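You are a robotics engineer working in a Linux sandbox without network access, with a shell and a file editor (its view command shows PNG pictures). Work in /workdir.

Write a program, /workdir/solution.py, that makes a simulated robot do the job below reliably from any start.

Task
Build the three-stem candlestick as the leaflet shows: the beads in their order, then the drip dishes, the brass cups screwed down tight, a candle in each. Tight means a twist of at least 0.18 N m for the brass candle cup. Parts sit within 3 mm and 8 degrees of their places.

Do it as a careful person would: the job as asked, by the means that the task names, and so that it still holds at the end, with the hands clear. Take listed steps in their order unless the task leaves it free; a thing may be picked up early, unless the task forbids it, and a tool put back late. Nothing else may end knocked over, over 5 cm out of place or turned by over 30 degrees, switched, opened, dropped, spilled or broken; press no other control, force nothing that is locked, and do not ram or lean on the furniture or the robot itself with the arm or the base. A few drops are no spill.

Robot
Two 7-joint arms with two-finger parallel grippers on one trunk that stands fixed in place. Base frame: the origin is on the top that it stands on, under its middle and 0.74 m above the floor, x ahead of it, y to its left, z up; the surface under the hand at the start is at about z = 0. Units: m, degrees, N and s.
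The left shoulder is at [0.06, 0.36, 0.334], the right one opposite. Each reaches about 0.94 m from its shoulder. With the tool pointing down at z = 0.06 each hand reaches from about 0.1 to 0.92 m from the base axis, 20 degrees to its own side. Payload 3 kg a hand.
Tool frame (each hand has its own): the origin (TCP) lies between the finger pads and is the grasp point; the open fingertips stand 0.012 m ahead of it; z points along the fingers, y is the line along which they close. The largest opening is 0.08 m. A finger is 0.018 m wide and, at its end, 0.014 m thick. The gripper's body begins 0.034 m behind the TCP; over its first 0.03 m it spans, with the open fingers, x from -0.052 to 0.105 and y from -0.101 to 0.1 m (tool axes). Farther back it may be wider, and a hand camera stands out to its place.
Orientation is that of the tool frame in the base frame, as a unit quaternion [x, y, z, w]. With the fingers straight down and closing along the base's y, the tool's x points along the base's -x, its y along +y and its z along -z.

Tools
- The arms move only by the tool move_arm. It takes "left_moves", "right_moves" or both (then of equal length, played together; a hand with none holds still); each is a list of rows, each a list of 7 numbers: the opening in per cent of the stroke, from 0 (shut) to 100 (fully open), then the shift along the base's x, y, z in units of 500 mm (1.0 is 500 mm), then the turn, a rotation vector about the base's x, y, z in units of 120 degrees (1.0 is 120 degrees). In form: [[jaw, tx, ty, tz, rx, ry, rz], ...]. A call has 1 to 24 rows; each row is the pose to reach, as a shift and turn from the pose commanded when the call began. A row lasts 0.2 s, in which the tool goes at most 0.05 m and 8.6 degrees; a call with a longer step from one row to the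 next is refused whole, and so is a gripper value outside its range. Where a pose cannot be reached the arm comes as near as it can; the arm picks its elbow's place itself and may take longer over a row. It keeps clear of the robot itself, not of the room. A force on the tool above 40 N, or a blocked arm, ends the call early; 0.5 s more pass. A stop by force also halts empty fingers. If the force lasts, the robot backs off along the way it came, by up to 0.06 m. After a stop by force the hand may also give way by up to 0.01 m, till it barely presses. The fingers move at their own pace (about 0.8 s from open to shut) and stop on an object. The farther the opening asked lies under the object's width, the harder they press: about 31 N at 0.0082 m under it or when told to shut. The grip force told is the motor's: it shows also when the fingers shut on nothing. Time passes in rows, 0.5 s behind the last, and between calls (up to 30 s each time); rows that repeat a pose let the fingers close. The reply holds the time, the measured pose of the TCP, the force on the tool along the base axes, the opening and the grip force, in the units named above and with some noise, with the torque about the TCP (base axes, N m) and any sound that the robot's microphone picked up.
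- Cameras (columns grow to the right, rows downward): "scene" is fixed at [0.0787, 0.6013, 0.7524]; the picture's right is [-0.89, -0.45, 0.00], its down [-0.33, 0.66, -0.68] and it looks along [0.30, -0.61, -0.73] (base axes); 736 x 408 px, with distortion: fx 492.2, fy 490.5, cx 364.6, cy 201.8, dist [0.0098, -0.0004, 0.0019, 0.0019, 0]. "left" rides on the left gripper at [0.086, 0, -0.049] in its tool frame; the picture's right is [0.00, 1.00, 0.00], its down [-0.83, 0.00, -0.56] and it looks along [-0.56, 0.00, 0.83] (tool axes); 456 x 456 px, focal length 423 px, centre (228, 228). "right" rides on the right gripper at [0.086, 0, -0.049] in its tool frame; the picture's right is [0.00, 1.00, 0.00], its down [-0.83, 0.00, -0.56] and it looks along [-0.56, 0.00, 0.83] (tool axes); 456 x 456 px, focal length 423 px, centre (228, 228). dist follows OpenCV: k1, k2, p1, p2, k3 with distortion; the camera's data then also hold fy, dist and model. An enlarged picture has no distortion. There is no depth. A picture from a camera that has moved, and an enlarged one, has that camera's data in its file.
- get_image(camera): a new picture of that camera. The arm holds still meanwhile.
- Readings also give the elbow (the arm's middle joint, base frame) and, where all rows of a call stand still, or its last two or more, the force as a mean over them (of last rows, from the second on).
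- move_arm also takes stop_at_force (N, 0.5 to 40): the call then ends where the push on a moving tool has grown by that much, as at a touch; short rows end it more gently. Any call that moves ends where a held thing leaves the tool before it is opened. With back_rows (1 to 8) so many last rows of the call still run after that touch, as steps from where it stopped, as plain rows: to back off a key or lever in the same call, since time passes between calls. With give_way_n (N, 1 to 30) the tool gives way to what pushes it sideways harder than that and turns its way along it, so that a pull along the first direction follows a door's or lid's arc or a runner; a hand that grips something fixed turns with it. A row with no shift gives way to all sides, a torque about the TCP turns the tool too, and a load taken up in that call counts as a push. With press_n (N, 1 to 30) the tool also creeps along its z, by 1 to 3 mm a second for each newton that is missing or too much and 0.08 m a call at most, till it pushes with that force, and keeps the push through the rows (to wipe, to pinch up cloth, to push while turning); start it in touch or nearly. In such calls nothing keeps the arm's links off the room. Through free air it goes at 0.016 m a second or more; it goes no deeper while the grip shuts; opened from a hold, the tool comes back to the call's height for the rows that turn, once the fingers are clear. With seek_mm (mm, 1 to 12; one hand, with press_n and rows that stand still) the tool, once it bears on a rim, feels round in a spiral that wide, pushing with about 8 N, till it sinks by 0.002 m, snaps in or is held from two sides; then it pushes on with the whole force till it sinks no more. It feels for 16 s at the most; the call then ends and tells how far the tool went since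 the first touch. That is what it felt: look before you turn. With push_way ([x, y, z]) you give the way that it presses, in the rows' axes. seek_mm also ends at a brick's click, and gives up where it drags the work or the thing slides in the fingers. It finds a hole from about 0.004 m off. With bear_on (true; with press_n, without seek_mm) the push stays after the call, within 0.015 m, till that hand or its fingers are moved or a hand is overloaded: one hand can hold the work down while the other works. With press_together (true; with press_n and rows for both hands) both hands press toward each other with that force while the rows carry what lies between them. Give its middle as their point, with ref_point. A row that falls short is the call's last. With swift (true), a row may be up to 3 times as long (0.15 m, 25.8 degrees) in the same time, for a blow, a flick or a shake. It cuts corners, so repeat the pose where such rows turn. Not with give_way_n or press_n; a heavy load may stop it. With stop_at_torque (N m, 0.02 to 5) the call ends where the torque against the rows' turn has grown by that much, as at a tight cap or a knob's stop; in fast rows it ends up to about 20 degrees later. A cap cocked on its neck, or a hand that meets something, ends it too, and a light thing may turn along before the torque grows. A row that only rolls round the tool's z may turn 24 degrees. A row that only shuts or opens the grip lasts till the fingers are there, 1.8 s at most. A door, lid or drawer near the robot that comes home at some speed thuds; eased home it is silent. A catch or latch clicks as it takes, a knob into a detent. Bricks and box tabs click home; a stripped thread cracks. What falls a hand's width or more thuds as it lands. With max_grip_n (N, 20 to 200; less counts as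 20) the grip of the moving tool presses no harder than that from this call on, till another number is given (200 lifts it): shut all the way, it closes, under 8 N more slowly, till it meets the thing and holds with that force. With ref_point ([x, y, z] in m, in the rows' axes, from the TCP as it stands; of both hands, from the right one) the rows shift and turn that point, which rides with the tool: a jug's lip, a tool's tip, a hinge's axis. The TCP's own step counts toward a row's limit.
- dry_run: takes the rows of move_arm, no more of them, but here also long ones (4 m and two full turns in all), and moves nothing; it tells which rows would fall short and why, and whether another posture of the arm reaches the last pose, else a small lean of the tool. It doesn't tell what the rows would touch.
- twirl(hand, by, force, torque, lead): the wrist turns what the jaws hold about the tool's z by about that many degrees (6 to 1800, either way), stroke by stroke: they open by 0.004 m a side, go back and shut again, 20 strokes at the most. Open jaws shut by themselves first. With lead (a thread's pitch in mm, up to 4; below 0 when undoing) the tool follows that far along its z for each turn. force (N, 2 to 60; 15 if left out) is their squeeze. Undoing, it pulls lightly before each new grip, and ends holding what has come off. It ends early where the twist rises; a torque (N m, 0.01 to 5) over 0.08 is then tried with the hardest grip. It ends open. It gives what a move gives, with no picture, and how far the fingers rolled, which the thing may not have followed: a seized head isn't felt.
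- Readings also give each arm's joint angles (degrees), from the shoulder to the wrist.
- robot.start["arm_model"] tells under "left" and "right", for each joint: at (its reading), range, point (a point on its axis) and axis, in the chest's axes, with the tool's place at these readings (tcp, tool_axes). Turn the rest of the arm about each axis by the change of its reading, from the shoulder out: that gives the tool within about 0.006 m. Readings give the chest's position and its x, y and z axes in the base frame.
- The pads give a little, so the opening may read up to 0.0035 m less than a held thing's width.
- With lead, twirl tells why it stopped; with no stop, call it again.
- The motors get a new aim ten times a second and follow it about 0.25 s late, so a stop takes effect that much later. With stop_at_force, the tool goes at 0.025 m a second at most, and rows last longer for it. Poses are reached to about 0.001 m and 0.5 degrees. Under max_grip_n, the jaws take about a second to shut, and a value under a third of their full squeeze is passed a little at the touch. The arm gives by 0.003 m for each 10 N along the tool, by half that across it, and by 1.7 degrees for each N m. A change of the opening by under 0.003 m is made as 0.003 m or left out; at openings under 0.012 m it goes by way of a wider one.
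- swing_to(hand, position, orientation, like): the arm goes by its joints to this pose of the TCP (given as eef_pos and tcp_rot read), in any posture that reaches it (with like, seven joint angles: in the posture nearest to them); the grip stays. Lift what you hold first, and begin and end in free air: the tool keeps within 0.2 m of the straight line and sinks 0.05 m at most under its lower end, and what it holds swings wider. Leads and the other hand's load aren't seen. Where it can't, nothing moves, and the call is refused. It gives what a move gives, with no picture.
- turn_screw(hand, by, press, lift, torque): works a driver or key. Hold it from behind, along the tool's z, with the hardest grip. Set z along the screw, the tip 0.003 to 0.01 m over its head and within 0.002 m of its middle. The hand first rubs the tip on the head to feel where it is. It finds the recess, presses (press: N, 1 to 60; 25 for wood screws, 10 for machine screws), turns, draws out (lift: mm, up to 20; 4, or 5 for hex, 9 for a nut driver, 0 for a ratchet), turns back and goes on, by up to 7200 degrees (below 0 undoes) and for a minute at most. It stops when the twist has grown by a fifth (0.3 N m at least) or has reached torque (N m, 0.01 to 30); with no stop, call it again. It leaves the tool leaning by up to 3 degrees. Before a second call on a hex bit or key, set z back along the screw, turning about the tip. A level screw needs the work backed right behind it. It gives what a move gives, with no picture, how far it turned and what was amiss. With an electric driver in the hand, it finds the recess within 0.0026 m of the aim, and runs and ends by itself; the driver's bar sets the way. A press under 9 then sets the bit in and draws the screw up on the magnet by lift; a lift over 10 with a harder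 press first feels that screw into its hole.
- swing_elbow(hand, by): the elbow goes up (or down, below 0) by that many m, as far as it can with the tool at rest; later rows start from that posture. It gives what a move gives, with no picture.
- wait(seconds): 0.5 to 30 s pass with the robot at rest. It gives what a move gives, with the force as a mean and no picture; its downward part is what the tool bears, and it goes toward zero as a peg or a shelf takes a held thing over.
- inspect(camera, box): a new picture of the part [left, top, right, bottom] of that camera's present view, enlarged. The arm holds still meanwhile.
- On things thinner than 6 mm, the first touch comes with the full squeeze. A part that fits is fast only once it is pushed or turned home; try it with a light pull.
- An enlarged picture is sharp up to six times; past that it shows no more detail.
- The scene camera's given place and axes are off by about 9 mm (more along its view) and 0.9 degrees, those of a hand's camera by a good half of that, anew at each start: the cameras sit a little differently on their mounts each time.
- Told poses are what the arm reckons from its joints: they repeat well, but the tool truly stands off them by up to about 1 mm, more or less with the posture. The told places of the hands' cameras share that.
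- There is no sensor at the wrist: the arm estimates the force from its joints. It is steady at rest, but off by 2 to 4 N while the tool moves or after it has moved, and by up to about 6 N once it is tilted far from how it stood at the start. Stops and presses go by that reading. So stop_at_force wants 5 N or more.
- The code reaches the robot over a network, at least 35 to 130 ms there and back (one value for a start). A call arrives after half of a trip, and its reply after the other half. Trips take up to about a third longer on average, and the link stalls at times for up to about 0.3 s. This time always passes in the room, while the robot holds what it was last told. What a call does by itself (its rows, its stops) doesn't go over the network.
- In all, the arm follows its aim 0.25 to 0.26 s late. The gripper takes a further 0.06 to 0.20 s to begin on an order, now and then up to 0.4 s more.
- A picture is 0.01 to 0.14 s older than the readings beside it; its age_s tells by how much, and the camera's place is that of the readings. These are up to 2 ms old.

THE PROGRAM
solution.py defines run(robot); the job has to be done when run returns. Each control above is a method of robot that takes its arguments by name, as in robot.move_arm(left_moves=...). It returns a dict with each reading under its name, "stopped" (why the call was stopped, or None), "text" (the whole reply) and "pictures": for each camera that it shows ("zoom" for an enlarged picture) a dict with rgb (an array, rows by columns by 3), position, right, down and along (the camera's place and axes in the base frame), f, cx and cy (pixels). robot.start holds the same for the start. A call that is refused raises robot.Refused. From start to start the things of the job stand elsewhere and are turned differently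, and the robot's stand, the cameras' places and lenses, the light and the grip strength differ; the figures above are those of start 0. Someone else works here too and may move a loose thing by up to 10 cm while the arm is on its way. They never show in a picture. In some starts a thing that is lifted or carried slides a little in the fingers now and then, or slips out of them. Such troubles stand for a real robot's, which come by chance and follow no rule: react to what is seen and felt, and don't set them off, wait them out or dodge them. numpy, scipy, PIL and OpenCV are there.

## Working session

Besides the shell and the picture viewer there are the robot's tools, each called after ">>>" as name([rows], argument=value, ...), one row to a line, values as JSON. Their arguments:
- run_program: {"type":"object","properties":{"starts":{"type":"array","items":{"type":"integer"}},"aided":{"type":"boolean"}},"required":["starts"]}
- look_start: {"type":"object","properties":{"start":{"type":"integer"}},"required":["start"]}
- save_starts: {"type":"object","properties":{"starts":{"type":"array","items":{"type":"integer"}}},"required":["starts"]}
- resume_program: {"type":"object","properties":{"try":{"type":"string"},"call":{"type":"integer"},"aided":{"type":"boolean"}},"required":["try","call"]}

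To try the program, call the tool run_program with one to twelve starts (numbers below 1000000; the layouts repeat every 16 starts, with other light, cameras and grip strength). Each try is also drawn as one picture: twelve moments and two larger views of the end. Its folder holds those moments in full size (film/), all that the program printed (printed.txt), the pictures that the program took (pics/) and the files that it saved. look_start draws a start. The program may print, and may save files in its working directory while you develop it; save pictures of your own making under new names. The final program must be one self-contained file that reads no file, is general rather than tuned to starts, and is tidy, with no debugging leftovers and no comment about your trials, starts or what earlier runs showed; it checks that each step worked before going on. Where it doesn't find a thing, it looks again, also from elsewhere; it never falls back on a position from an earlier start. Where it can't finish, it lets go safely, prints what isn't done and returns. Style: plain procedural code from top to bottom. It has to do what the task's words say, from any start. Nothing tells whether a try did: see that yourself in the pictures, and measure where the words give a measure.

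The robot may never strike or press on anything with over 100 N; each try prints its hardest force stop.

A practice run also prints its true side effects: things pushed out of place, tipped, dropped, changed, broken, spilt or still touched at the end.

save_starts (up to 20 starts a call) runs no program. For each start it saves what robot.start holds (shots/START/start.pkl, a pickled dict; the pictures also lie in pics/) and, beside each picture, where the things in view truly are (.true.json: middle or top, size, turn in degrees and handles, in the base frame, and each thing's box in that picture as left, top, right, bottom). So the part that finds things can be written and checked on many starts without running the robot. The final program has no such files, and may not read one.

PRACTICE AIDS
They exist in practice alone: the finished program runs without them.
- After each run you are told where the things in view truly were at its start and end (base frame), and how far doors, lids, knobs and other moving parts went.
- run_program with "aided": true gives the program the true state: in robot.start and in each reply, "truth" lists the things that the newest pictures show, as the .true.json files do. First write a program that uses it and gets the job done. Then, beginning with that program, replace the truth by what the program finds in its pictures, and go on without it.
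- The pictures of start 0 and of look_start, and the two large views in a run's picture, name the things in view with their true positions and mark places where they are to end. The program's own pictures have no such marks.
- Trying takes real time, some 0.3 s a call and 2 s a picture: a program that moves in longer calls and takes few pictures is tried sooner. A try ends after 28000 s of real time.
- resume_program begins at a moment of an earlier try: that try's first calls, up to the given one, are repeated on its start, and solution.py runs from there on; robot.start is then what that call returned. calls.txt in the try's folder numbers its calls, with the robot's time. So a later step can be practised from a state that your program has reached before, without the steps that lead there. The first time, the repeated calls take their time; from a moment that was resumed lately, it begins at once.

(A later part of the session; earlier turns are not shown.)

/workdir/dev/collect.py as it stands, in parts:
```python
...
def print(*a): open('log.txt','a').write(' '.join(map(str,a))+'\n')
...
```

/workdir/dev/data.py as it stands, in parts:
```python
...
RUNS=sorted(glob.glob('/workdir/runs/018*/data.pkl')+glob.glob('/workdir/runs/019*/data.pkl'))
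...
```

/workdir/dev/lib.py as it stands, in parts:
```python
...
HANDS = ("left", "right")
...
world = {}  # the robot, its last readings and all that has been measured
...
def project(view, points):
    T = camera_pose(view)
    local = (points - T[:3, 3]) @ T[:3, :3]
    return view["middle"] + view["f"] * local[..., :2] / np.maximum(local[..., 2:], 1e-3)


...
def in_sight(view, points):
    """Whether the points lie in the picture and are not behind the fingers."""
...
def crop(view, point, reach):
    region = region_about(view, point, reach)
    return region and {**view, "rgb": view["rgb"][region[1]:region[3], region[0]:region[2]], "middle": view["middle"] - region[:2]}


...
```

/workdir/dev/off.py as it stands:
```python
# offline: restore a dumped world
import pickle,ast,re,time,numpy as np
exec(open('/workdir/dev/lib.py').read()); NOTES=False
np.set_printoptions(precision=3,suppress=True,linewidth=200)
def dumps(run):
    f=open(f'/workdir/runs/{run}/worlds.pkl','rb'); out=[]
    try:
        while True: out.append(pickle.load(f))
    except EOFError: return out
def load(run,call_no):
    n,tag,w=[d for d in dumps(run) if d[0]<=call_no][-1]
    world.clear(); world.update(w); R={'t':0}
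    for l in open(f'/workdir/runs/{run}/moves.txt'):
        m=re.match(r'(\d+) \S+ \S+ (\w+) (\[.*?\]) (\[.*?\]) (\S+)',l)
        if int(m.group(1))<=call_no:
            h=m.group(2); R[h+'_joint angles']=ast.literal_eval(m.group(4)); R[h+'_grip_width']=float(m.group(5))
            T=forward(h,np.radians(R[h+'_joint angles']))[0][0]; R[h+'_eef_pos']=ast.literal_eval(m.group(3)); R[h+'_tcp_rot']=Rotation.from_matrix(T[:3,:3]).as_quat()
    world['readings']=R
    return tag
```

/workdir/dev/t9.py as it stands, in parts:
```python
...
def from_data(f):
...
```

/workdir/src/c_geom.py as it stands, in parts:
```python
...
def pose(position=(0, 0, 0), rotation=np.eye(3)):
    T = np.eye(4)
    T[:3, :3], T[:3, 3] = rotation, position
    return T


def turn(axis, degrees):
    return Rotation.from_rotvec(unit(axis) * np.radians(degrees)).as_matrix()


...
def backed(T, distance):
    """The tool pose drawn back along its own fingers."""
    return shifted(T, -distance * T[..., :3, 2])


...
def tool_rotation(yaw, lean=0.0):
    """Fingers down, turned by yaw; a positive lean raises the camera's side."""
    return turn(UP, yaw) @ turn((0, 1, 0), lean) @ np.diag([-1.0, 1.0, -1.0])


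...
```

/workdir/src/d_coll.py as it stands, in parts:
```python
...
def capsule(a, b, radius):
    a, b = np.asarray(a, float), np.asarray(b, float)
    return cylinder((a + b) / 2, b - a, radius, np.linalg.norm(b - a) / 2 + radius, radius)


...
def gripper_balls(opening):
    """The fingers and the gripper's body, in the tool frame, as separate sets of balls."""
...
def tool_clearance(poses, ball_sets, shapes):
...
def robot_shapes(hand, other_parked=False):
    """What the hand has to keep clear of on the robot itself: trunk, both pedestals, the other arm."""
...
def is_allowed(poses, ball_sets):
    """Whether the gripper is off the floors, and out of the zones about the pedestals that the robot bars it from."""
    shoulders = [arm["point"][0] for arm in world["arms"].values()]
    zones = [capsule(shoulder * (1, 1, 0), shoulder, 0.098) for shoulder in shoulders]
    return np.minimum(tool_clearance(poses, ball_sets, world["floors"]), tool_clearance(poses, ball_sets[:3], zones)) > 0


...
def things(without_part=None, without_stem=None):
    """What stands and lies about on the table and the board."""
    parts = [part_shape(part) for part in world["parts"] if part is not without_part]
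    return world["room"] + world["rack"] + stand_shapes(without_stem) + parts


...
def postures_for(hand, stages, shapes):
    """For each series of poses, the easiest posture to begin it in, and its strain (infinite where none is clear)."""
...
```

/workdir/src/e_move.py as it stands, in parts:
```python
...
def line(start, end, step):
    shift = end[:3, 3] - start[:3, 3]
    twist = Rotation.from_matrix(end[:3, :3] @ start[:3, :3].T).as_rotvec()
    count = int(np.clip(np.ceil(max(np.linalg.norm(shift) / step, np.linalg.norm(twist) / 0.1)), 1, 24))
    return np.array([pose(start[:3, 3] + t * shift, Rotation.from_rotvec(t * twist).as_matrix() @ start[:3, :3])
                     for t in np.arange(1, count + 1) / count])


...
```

View /workdir/view/a.png

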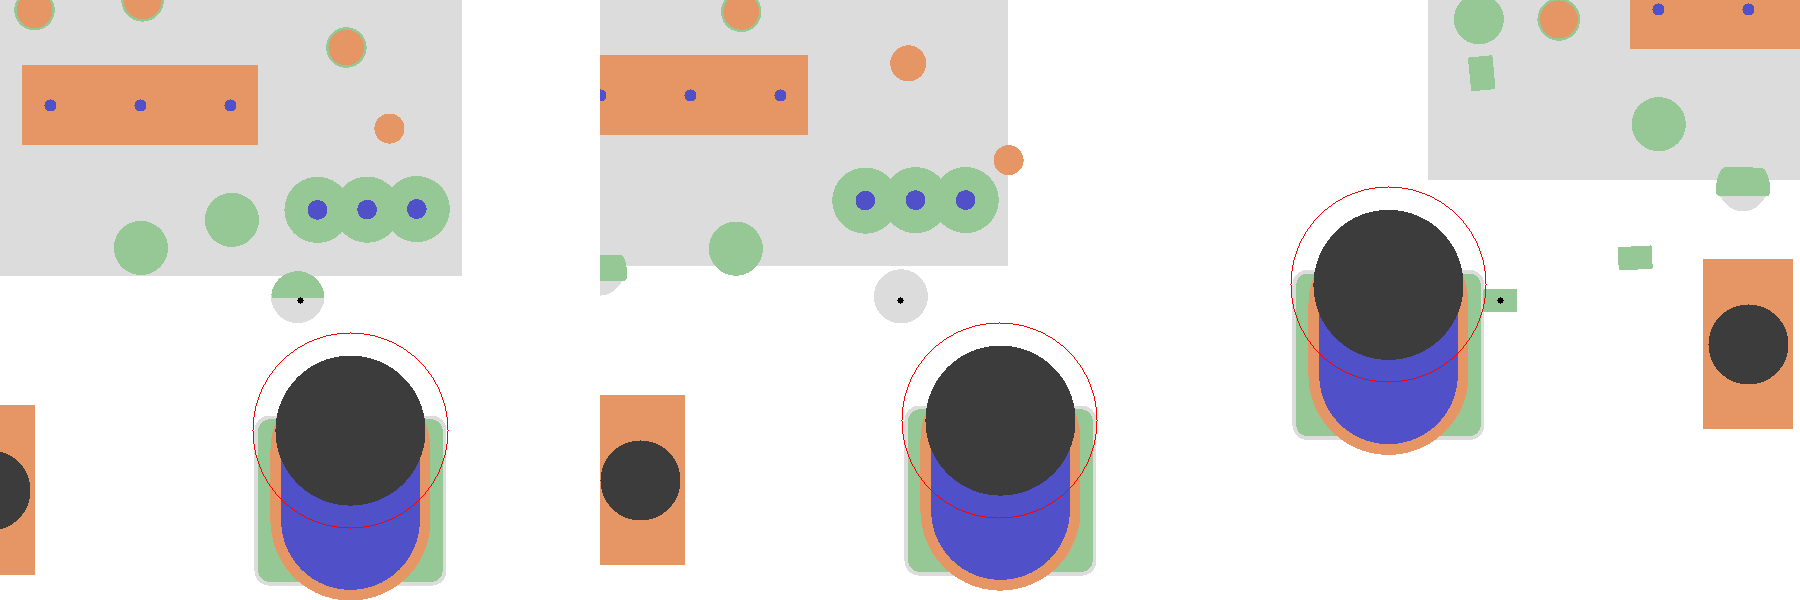

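```bash
cd /workdir && cat dev/data.py; cat > dev/t19.py <<'EOF'
import sys; sys.path.insert(0,'dev'); sys.argv=['x']
exec(open('dev/t9.py').read().split("if __name__")[0])
f=[r for r in RUNS if '018_start13' in r][0]; from_data(f); D=load_data(f)
c=np.array([.044,.248,.014]); imgs=[]
for e in D['data']:
    if in_sight(e,c):
        v=crop(e,c,.06); print(e['tag'],e['hand'],e['told'][:3,3],e['told'][:3,2],round(e['f']))
        im=v['rgb'][...,::-1].copy(); s=400/im.shape[0]; im=cv2.resize(im,(400,400),interpolation=cv2.INTER_CUBIC)
        for d,col in (((.03,0,0),(0,0,255)),((0,.03,0),(0,255,0))):
            cv2.line(im,tuple((project(v,c)*s).astype(int)),tuple((project(v,c+d)*s).astype(int)),col,1)
        imgs.append(im)
print([o for o in F if o['run']==D['name'] and o['kind']=='cup'])
cv2.imwrite('view/a.png',np.hstack(imgs[:5]))
EOF
python3 dev/t19.py
```

```text
import pickle,cv2,glob,numpy as np
RUNS=sorted(glob.glob('/workdir/runs/018*/data.pkl')+glob.glob('/workdir/runs/019*/data.pkl'))
def load(f):
    D=pickle.load(open(f,'rb'))
    for e in D['data']: e['rgb']=cv2.imdecode(e['rgb'],1)
    D['name']=f.split('/')[-2]
    return D
bgr=lambda v: v['rgb'][...,::-1].copy()
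def draw(g,view,name,c,a,im=None,col=(0,0,255)):
    im=bgr(view) if im is None else im
    P,N,W=g['edge_points'](g['KINDS'][name],np.array([c]),np.array([a]),g['camera_pose'](view)[:3,3])
    uv=g['project'](view,P[0]); ok=g['in_sight'](view,uv)
    for p,w,o in zip(uv,W[0],ok):
        if w>0: cv2.circle(im,tuple(int(v) for v in (p*8).round()),14,col if o else (255,255,0),-1,cv2.LINE_AA,3)
    return im
def groups(D):
    G={}
    for e in D['data']:
        if e['tag']=='part': G.setdefault((e['hand'],tuple(e['centre'])),[]).append(e)
    return list(G.values())
def sphere(n):
    i=np.arange(n)+.5; z=1-2*i/n; a=i*2.399963; return np.c_[np.sqrt(1-z*z)*np.cos(a),np.sqrt(1-z*z)*np.sin(a),z]
survey left [0.15 0.17 0.53] [-0.   -0.01 -1.  ] 423
cal left [ 0.46 -0.11  0.37] [-0.43  0.36 -0.83] 423
cal left [ 0.38 -0.25  0.34] [-0.13  0.75 -0.65] 423
survey right [0.15 0.17 0.53] [ 0. -0. -1.] 423
cal right [ 0.58 -0.09  0.34] [-0.71  0.26 -0.65] 423
near right [0.31 0.01 0.19] [-0.43  0.36 -0.83] 423
near right [0.14 0.07 0.21] [-0.23  0.2  -0.95] 423
near right [0.11 0.2  0.21] [-0.2   0.26 -0.94] 423
part right [0.11 0.2  0.21] [-0.2   0.26 -0.94] 1147
near right [0.11 0.2  0.21] [-0.2   0.26 -0.94] 423
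part right [0.11 0.2  0.21] [-0.2   0.26 -0.94] 1161
near right [0.11 0.2  0.21] [-0.2   0.26 -0.94] 423
part right [0.11 0.2  0.21] [-0.2   0.26 -0.94] 1161
near right [0.38 0.31 0.2 ] [-0.53 -0.19 -0.82] 423
[{'run': '018_start13', 'hand': 'right', 'kind': 'cup', 'true': array([0.09, 0.11, 0.01]), 'tilt': 90, 'c': array([0.09, 0.11, 0.01]), 'a': array([ 0.05, -1.  , -0.01]), 's': np.float64(0.3183461275364183)}, {'run': '018_start13', 'hand': 'right', 'kind': 'cup', 'true': array([0.04, 0.25, 0.01]), 'tilt': 90, 'c': array([0.04, 0.25, 0.01]), 'a': array([ 0.19,  0.98, -0.01]), 's': np.float64(0.37620305704879314)}, {'run': '018_start13', 'hand': 'right', 'kind': 'cup', 'true': array([0.27, 0.27, 0.03]), 'tilt': 90, 'c': array([0.27, 0.27, 0.03]), 'a': array([1. , 0.1, 0. ]), 's': np.float64(0.4285079687967783)}]
```

View /workdir/view/a.png

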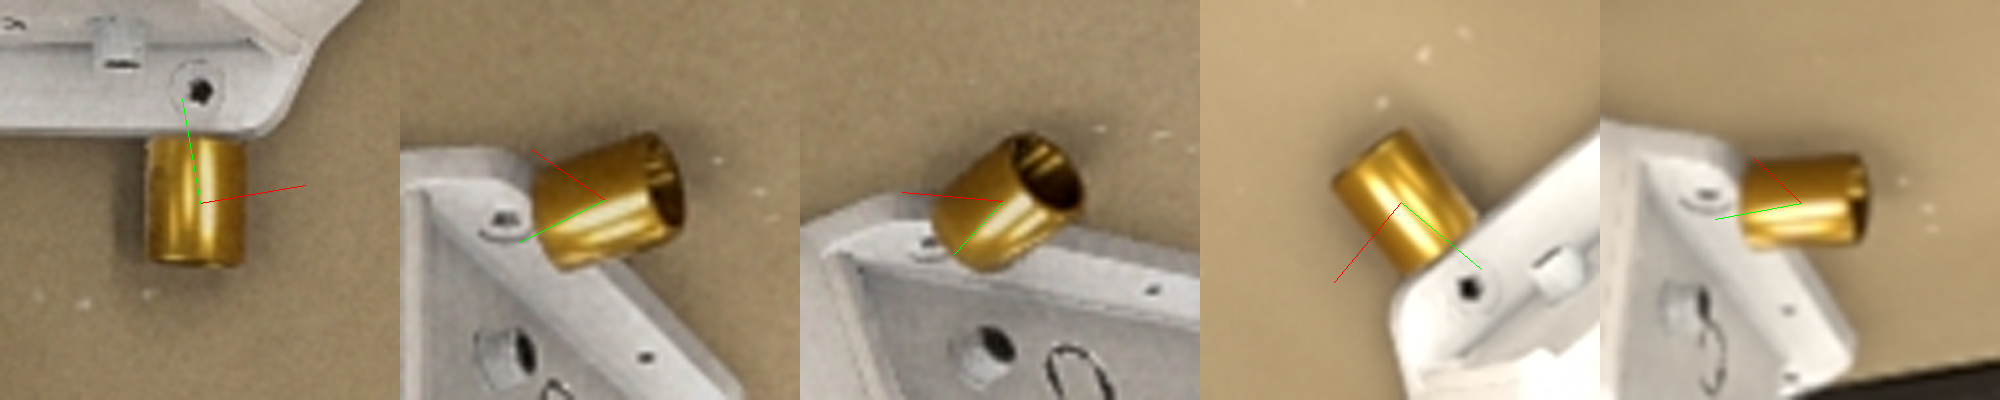

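```bash
cd /workdir && cat > dev/t20.py <<'EOF'
import sys; sys.path.insert(0,'dev'); sys.argv=['x']
exec(open('dev/t9.py').read().split("if __name__")[0])
np.set_printoptions(precision=3,suppress=True,linewidth=200)
def explore(p,leans,yaws,opening,off=(0,0,0),n=8,rolls=(0,)):
    B=gripper_balls(opening); out=[]
    P=np.array([pose(p['centre']+off,tool_rotation(y,l)@turn((1,0,0),r))@pose((0,0,-.0045)) for y in yaws for l in leans for r in rolls]); L=[(y,l,r) for y in yaws for l in leans for r in rolls]
    ok=is_allowed(P,B)&is_allowed(backed(P,.04),B); print('allowed',ok.sum(),'of',len(P))
    for h in HANDS:
        S=robot_shapes(h,True)+things(p)
        g=np.minimum(tool_clearance(P,B,S),tool_clearance(backed(P,.04),B,S))
        idx=[i for i in np.argsort(-g) if ok[i]][:150]
        q,c=postures_for(h,[backed(P[idx],.04),P[idx]],S+world['floors'])
        k=0
        for i,qq,cc in zip(idx,q,c):
            if np.isfinite(cc) and k<n: k+=1; print(h,L[i],round(g[i],4),[round(tool_clearance(P[i][None],[b],S)[0],3) for b in B],round(cc,1),np.degrees(qq).round())
        print(h,'best gap',g[idx[0]],L[idx[0]],'feasible',np.isfinite(c).sum())
if __name__=='__main__':
  for f,c in (('019_start24',(.19,-.31)),('019_start27',(.18,-.26)),('018_start13',(.044,.248))):
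    from_data([r for r in RUNS if f in r][0]); world['tried']={h:[] for h in HANDS}
    p=min(world['parts'],key=lambda p:np.linalg.norm(p['centre'][:2]-c)); print(f,p)
    world['parts']=[o for o in world['parts'] if o is p or o['kind']=='candle' or (o['kind']=='cup' and p['kind']=='dish')]
    if p['kind']=='dish': explore(p,range(-35,50,5),range(0,360,3),.066,(0,0,.002),rolls=(-10,0,10))
    else: explore(p,range(-35,55,5),[b+d for b in (79,259) for d in range(-60,61,10)],.045,(-.001,-.006,0),rolls=(-15,0,15))
EOF
python3 dev/t20.py
```

```text
019_start24 {'kind': 'dish', 'centre': array([ 0.193, -0.307,  0.012]), 'axis': array([-0.243,  0.004,  0.97 ]), 'sure': True}
allowed 24 of 6120
left (192, -15, 0) -0.0016 [np.float64(0.029), np.float64(0.013), np.float64(-0.002), np.float64(0.008)] 0.1 [  63.   46.   14.   94.    7.   42. -100.]
left (186, -15, 0) -0.0016 [np.float64(0.03), np.float64(0.019), np.float64(-0.002), np.float64(0.016)] 0.1 [  63.   47.   14.   92.    7.   45. -106.]
left (189, -15, 0) -0.0016 [np.float64(0.03), np.float64(0.016), np.float64(-0.002), np.float64(0.012)] 0.1 [  63.   47.   14.   93.    7.   44. -103.]
left (192, -20, 0) -0.0027 [np.float64(0.026), np.float64(0.009), np.float64(-0.003), np.float64(0.001)] 0.1 [  62.   47.   14.   93.   14.   44. -107.]
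left (183, -15, 0) -0.0044 [np.float64(0.03), np.float64(0.022), np.float64(-0.004), np.float64(0.02)] 0.1 [  64.   47.   13.   91.    7.   46. -109.]
left (189, -20, 0) -0.0068 [np.float64(0.028), np.float64(0.012), np.float64(-0.007), np.float64(0.005)] 0.1 [  62.   47.   13.   92.   14.   46. -109.]
left (192, -25, 0) -0.0073 [np.float64(0.023), np.float64(0.006), np.float64(-0.007), np.float64(-0.006)] 0.1 [  59.   48.   16.   92.   18.   46. -111.]
left (189, -25, 0) -0.0083 [np.float64(0.025), np.float64(0.008), np.float64(-0.008), np.float64(-0.002)] 0.1 [  60.   49.   15.   90.   18.   48. -113.]
left best gap -0.0015776044041896954 (192, -15, 0) feasible 24
right best gap -0.0015776044041896954 (192, -15, 0) feasible 0
019_start27 {'kind': 'dish', 'centre': array([ 0.184, -0.26 ,  0.008]), 'axis': array([0., 0., 1.]), 'sure': True}
allowed 29 of 6120
left (186, -5, 0) -0.0036 [np.float64(0.03), np.float64(0.03), np.float64(-0.004), np.float64(0.03)] 0.1 [ 55.  42.  24. 106. -18.  37. -86.]
left (186, 0, 0) -0.0041 [np.float64(0.03), np.float64(0.03), np.float64(-0.004), np.float64(0.013)] 0.1 [ 59.  41.  21. 107. -23.  37. -81.]
left (186, -10, 0) -0.0041 [np.float64(0.03), np.float64(0.029), np.float64(-0.004), np.float64(0.03)] 0.1 [  64.   40.   13.  106.    2.   37. -102.]
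left (204, -5, 0) -0.0071 [np.float64(0.03), np.float64(0.011), np.float64(-0.007), np.float64(0.016)] 0.1 [ 55.  41.  23. 108. -18.  34. -68.]
left (204, -10, 0) -0.0072 [np.float64(0.029), np.float64(0.008), np.float64(-0.007), np.float64(0.009)] 0.1 [ 63.  39.  14. 109.   2.  32. -84.]
left (204, 0, 0) -0.0073 [np.float64(0.03), np.float64(0.015), np.float64(-0.007), np.float64(0.013)] 0.1 [ 59.  41.  20. 107. -22.  37. -63.]
left (189, 0, 0) -0.0075 [np.float64(0.03), np.float64(0.03), np.float64(-0.007), np.float64(0.013)] 0.1 [ 59.  41.  21. 107. -23.  37. -78.]
left (195, 0, 0) -0.0075 [np.float64(0.03), np.float64(0.025), np.float64(-0.008), np.float64(0.013)] 0.1 [ 59.  41.  21. 107. -22.  37. -72.]
left best gap -0.0035927506136387115 (186, -5, 0) feasible 29
right best gap -0.0035927506136387115 (186, -5, 0) feasible 0
018_start13 {'kind': 'cup', 'centre': array([0.044, 0.248, 0.013]), 'axis': array([0., 1., 0.]), 'sure': False}
allowed 0 of 1404Traceback (most recent call last):
  File "/workdir/dev/t20.py", line 23, in <module>
    else: explore(p,range(-35,55,5),[b+d for b in (79,259) for d in range(-60,61,10)],.045,(-.001,-.006,0),rolls=(-15,0,15))
          ~~~~~~~^^^^^^^^^^^^^^^^^^^^^^^^^^^^^^^^^^^^^^^^^^^^^^^^^^^^^^^^^^^^^^^^^^^^^^^^^^^^^^^^^^^^^^^^^^^^^^^^^^^^^^^^^^^
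  File "/workdir/dev/t20.py", line 12, in explore
    q,c=postures_for(h,[backed(P[idx],.04),P[idx]],S+world['floors'])
        ~~~~~~~~~~~~^^^^^^^^^^^^^^^^^^^^^^^^^^^^^^^^^^^^^^^^^^^^^^^^^
  File "<string>", line 350, in postures_for
  File "<string>", line 196, in inverse
    return umr_maximum(a, axis, None, out, keepdims, initial, where)
ValueError: zero-size array to reduction operation maximum which has no identity
```

```bash
cd /workdir && cat > dev/t21.py <<'EOF'
exec(open('dev/t20.py').read().split("if __name__=='__main__':\n  for")[0])
from_data([r for r in RUNS if '018_start13' in r][0]); world['tried']={h:[] for h in HANDS}
B=gripper_balls(.045)
Z=[capsule(a['point'][0]*(1,1,0),a['point'][0],.098) for a in world['arms'].values()]
print([a['point'][0] for a in world['arms'].values()])
for y,l in ((79,-30),(79,-20),(90,-30),(259,30),(259,45)):
    P=(pose((.043,.242,.0135),tool_rotation(y,l))@pose((0,0,-.0045)))[None]
    print(y,l,P[0,:3,2],[round(tool_clearance(P,[b],Z)[0],4) for b in B],[round(tool_clearance(P,[b],world['floors'])[0],4) for b in B],[round(tool_clearance(P,[b],robot_shapes('left',True))[0],4) for b in B])
EOF
python3 dev/t21.py
```

```text
[array([0.06 , 0.36 , 0.334]), array([ 0.06 , -0.36 ,  0.334])]
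79 -30 [ 0.095  0.491 -0.866] [np.float64(0.0097), np.float64(0.0203), np.float64(-0.0037), np.float64(0.03)] [np.float64(0.0015), np.float64(0.03), np.float64(0.0028), np.float64(0.03)] [np.float64(0.0028), np.float64(0.0225), np.float64(0.0189), np.float64(0.0236)]
79 -20 [ 0.065  0.336 -0.94 ] [np.float64(0.0102), np.float64(0.0128), np.float64(-0.0152), np.float64(0.0173)] [np.float64(0.0024), np.float64(0.03), np.float64(0.0216), np.float64(0.03)] [np.float64(0.0032), np.float64(0.015), np.float64(0.0067), np.float64(0.0298)]
90 -30 [ 0.     0.5   -0.866] [np.float64(0.0076), np.float64(0.0193), np.float64(-0.0048), np.float64(0.03)] [np.float64(0.0015), np.float64(0.029), np.float64(0.0028), np.float64(0.03)] [np.float64(0.0095), np.float64(0.03), np.float64(0.0182), np.float64(0.0275)]
259 30 [ 0.095  0.491 -0.866] [np.float64(0.0097), np.float64(0.0203), np.float64(-0.0443), np.float64(0.03)] [np.float64(0.0015), np.float64(0.03), np.float64(0.0255), np.float64(0.03)] [np.float64(0.0028), np.float64(0.0225), np.float64(-0.0213), np.float64(0.0236)]
259 45 [ 0.135  0.694 -0.707] [np.float64(0.0096), np.float64(0.03), np.float64(-0.017), np.float64(0.03)] [np.float64(0.0008), np.float64(0.0237), np.float64(0.007), np.float64(0.03)] [np.float64(0.0032), np.float64(0.03), np.float64(0.006), np.float64(-0.0291)]
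```

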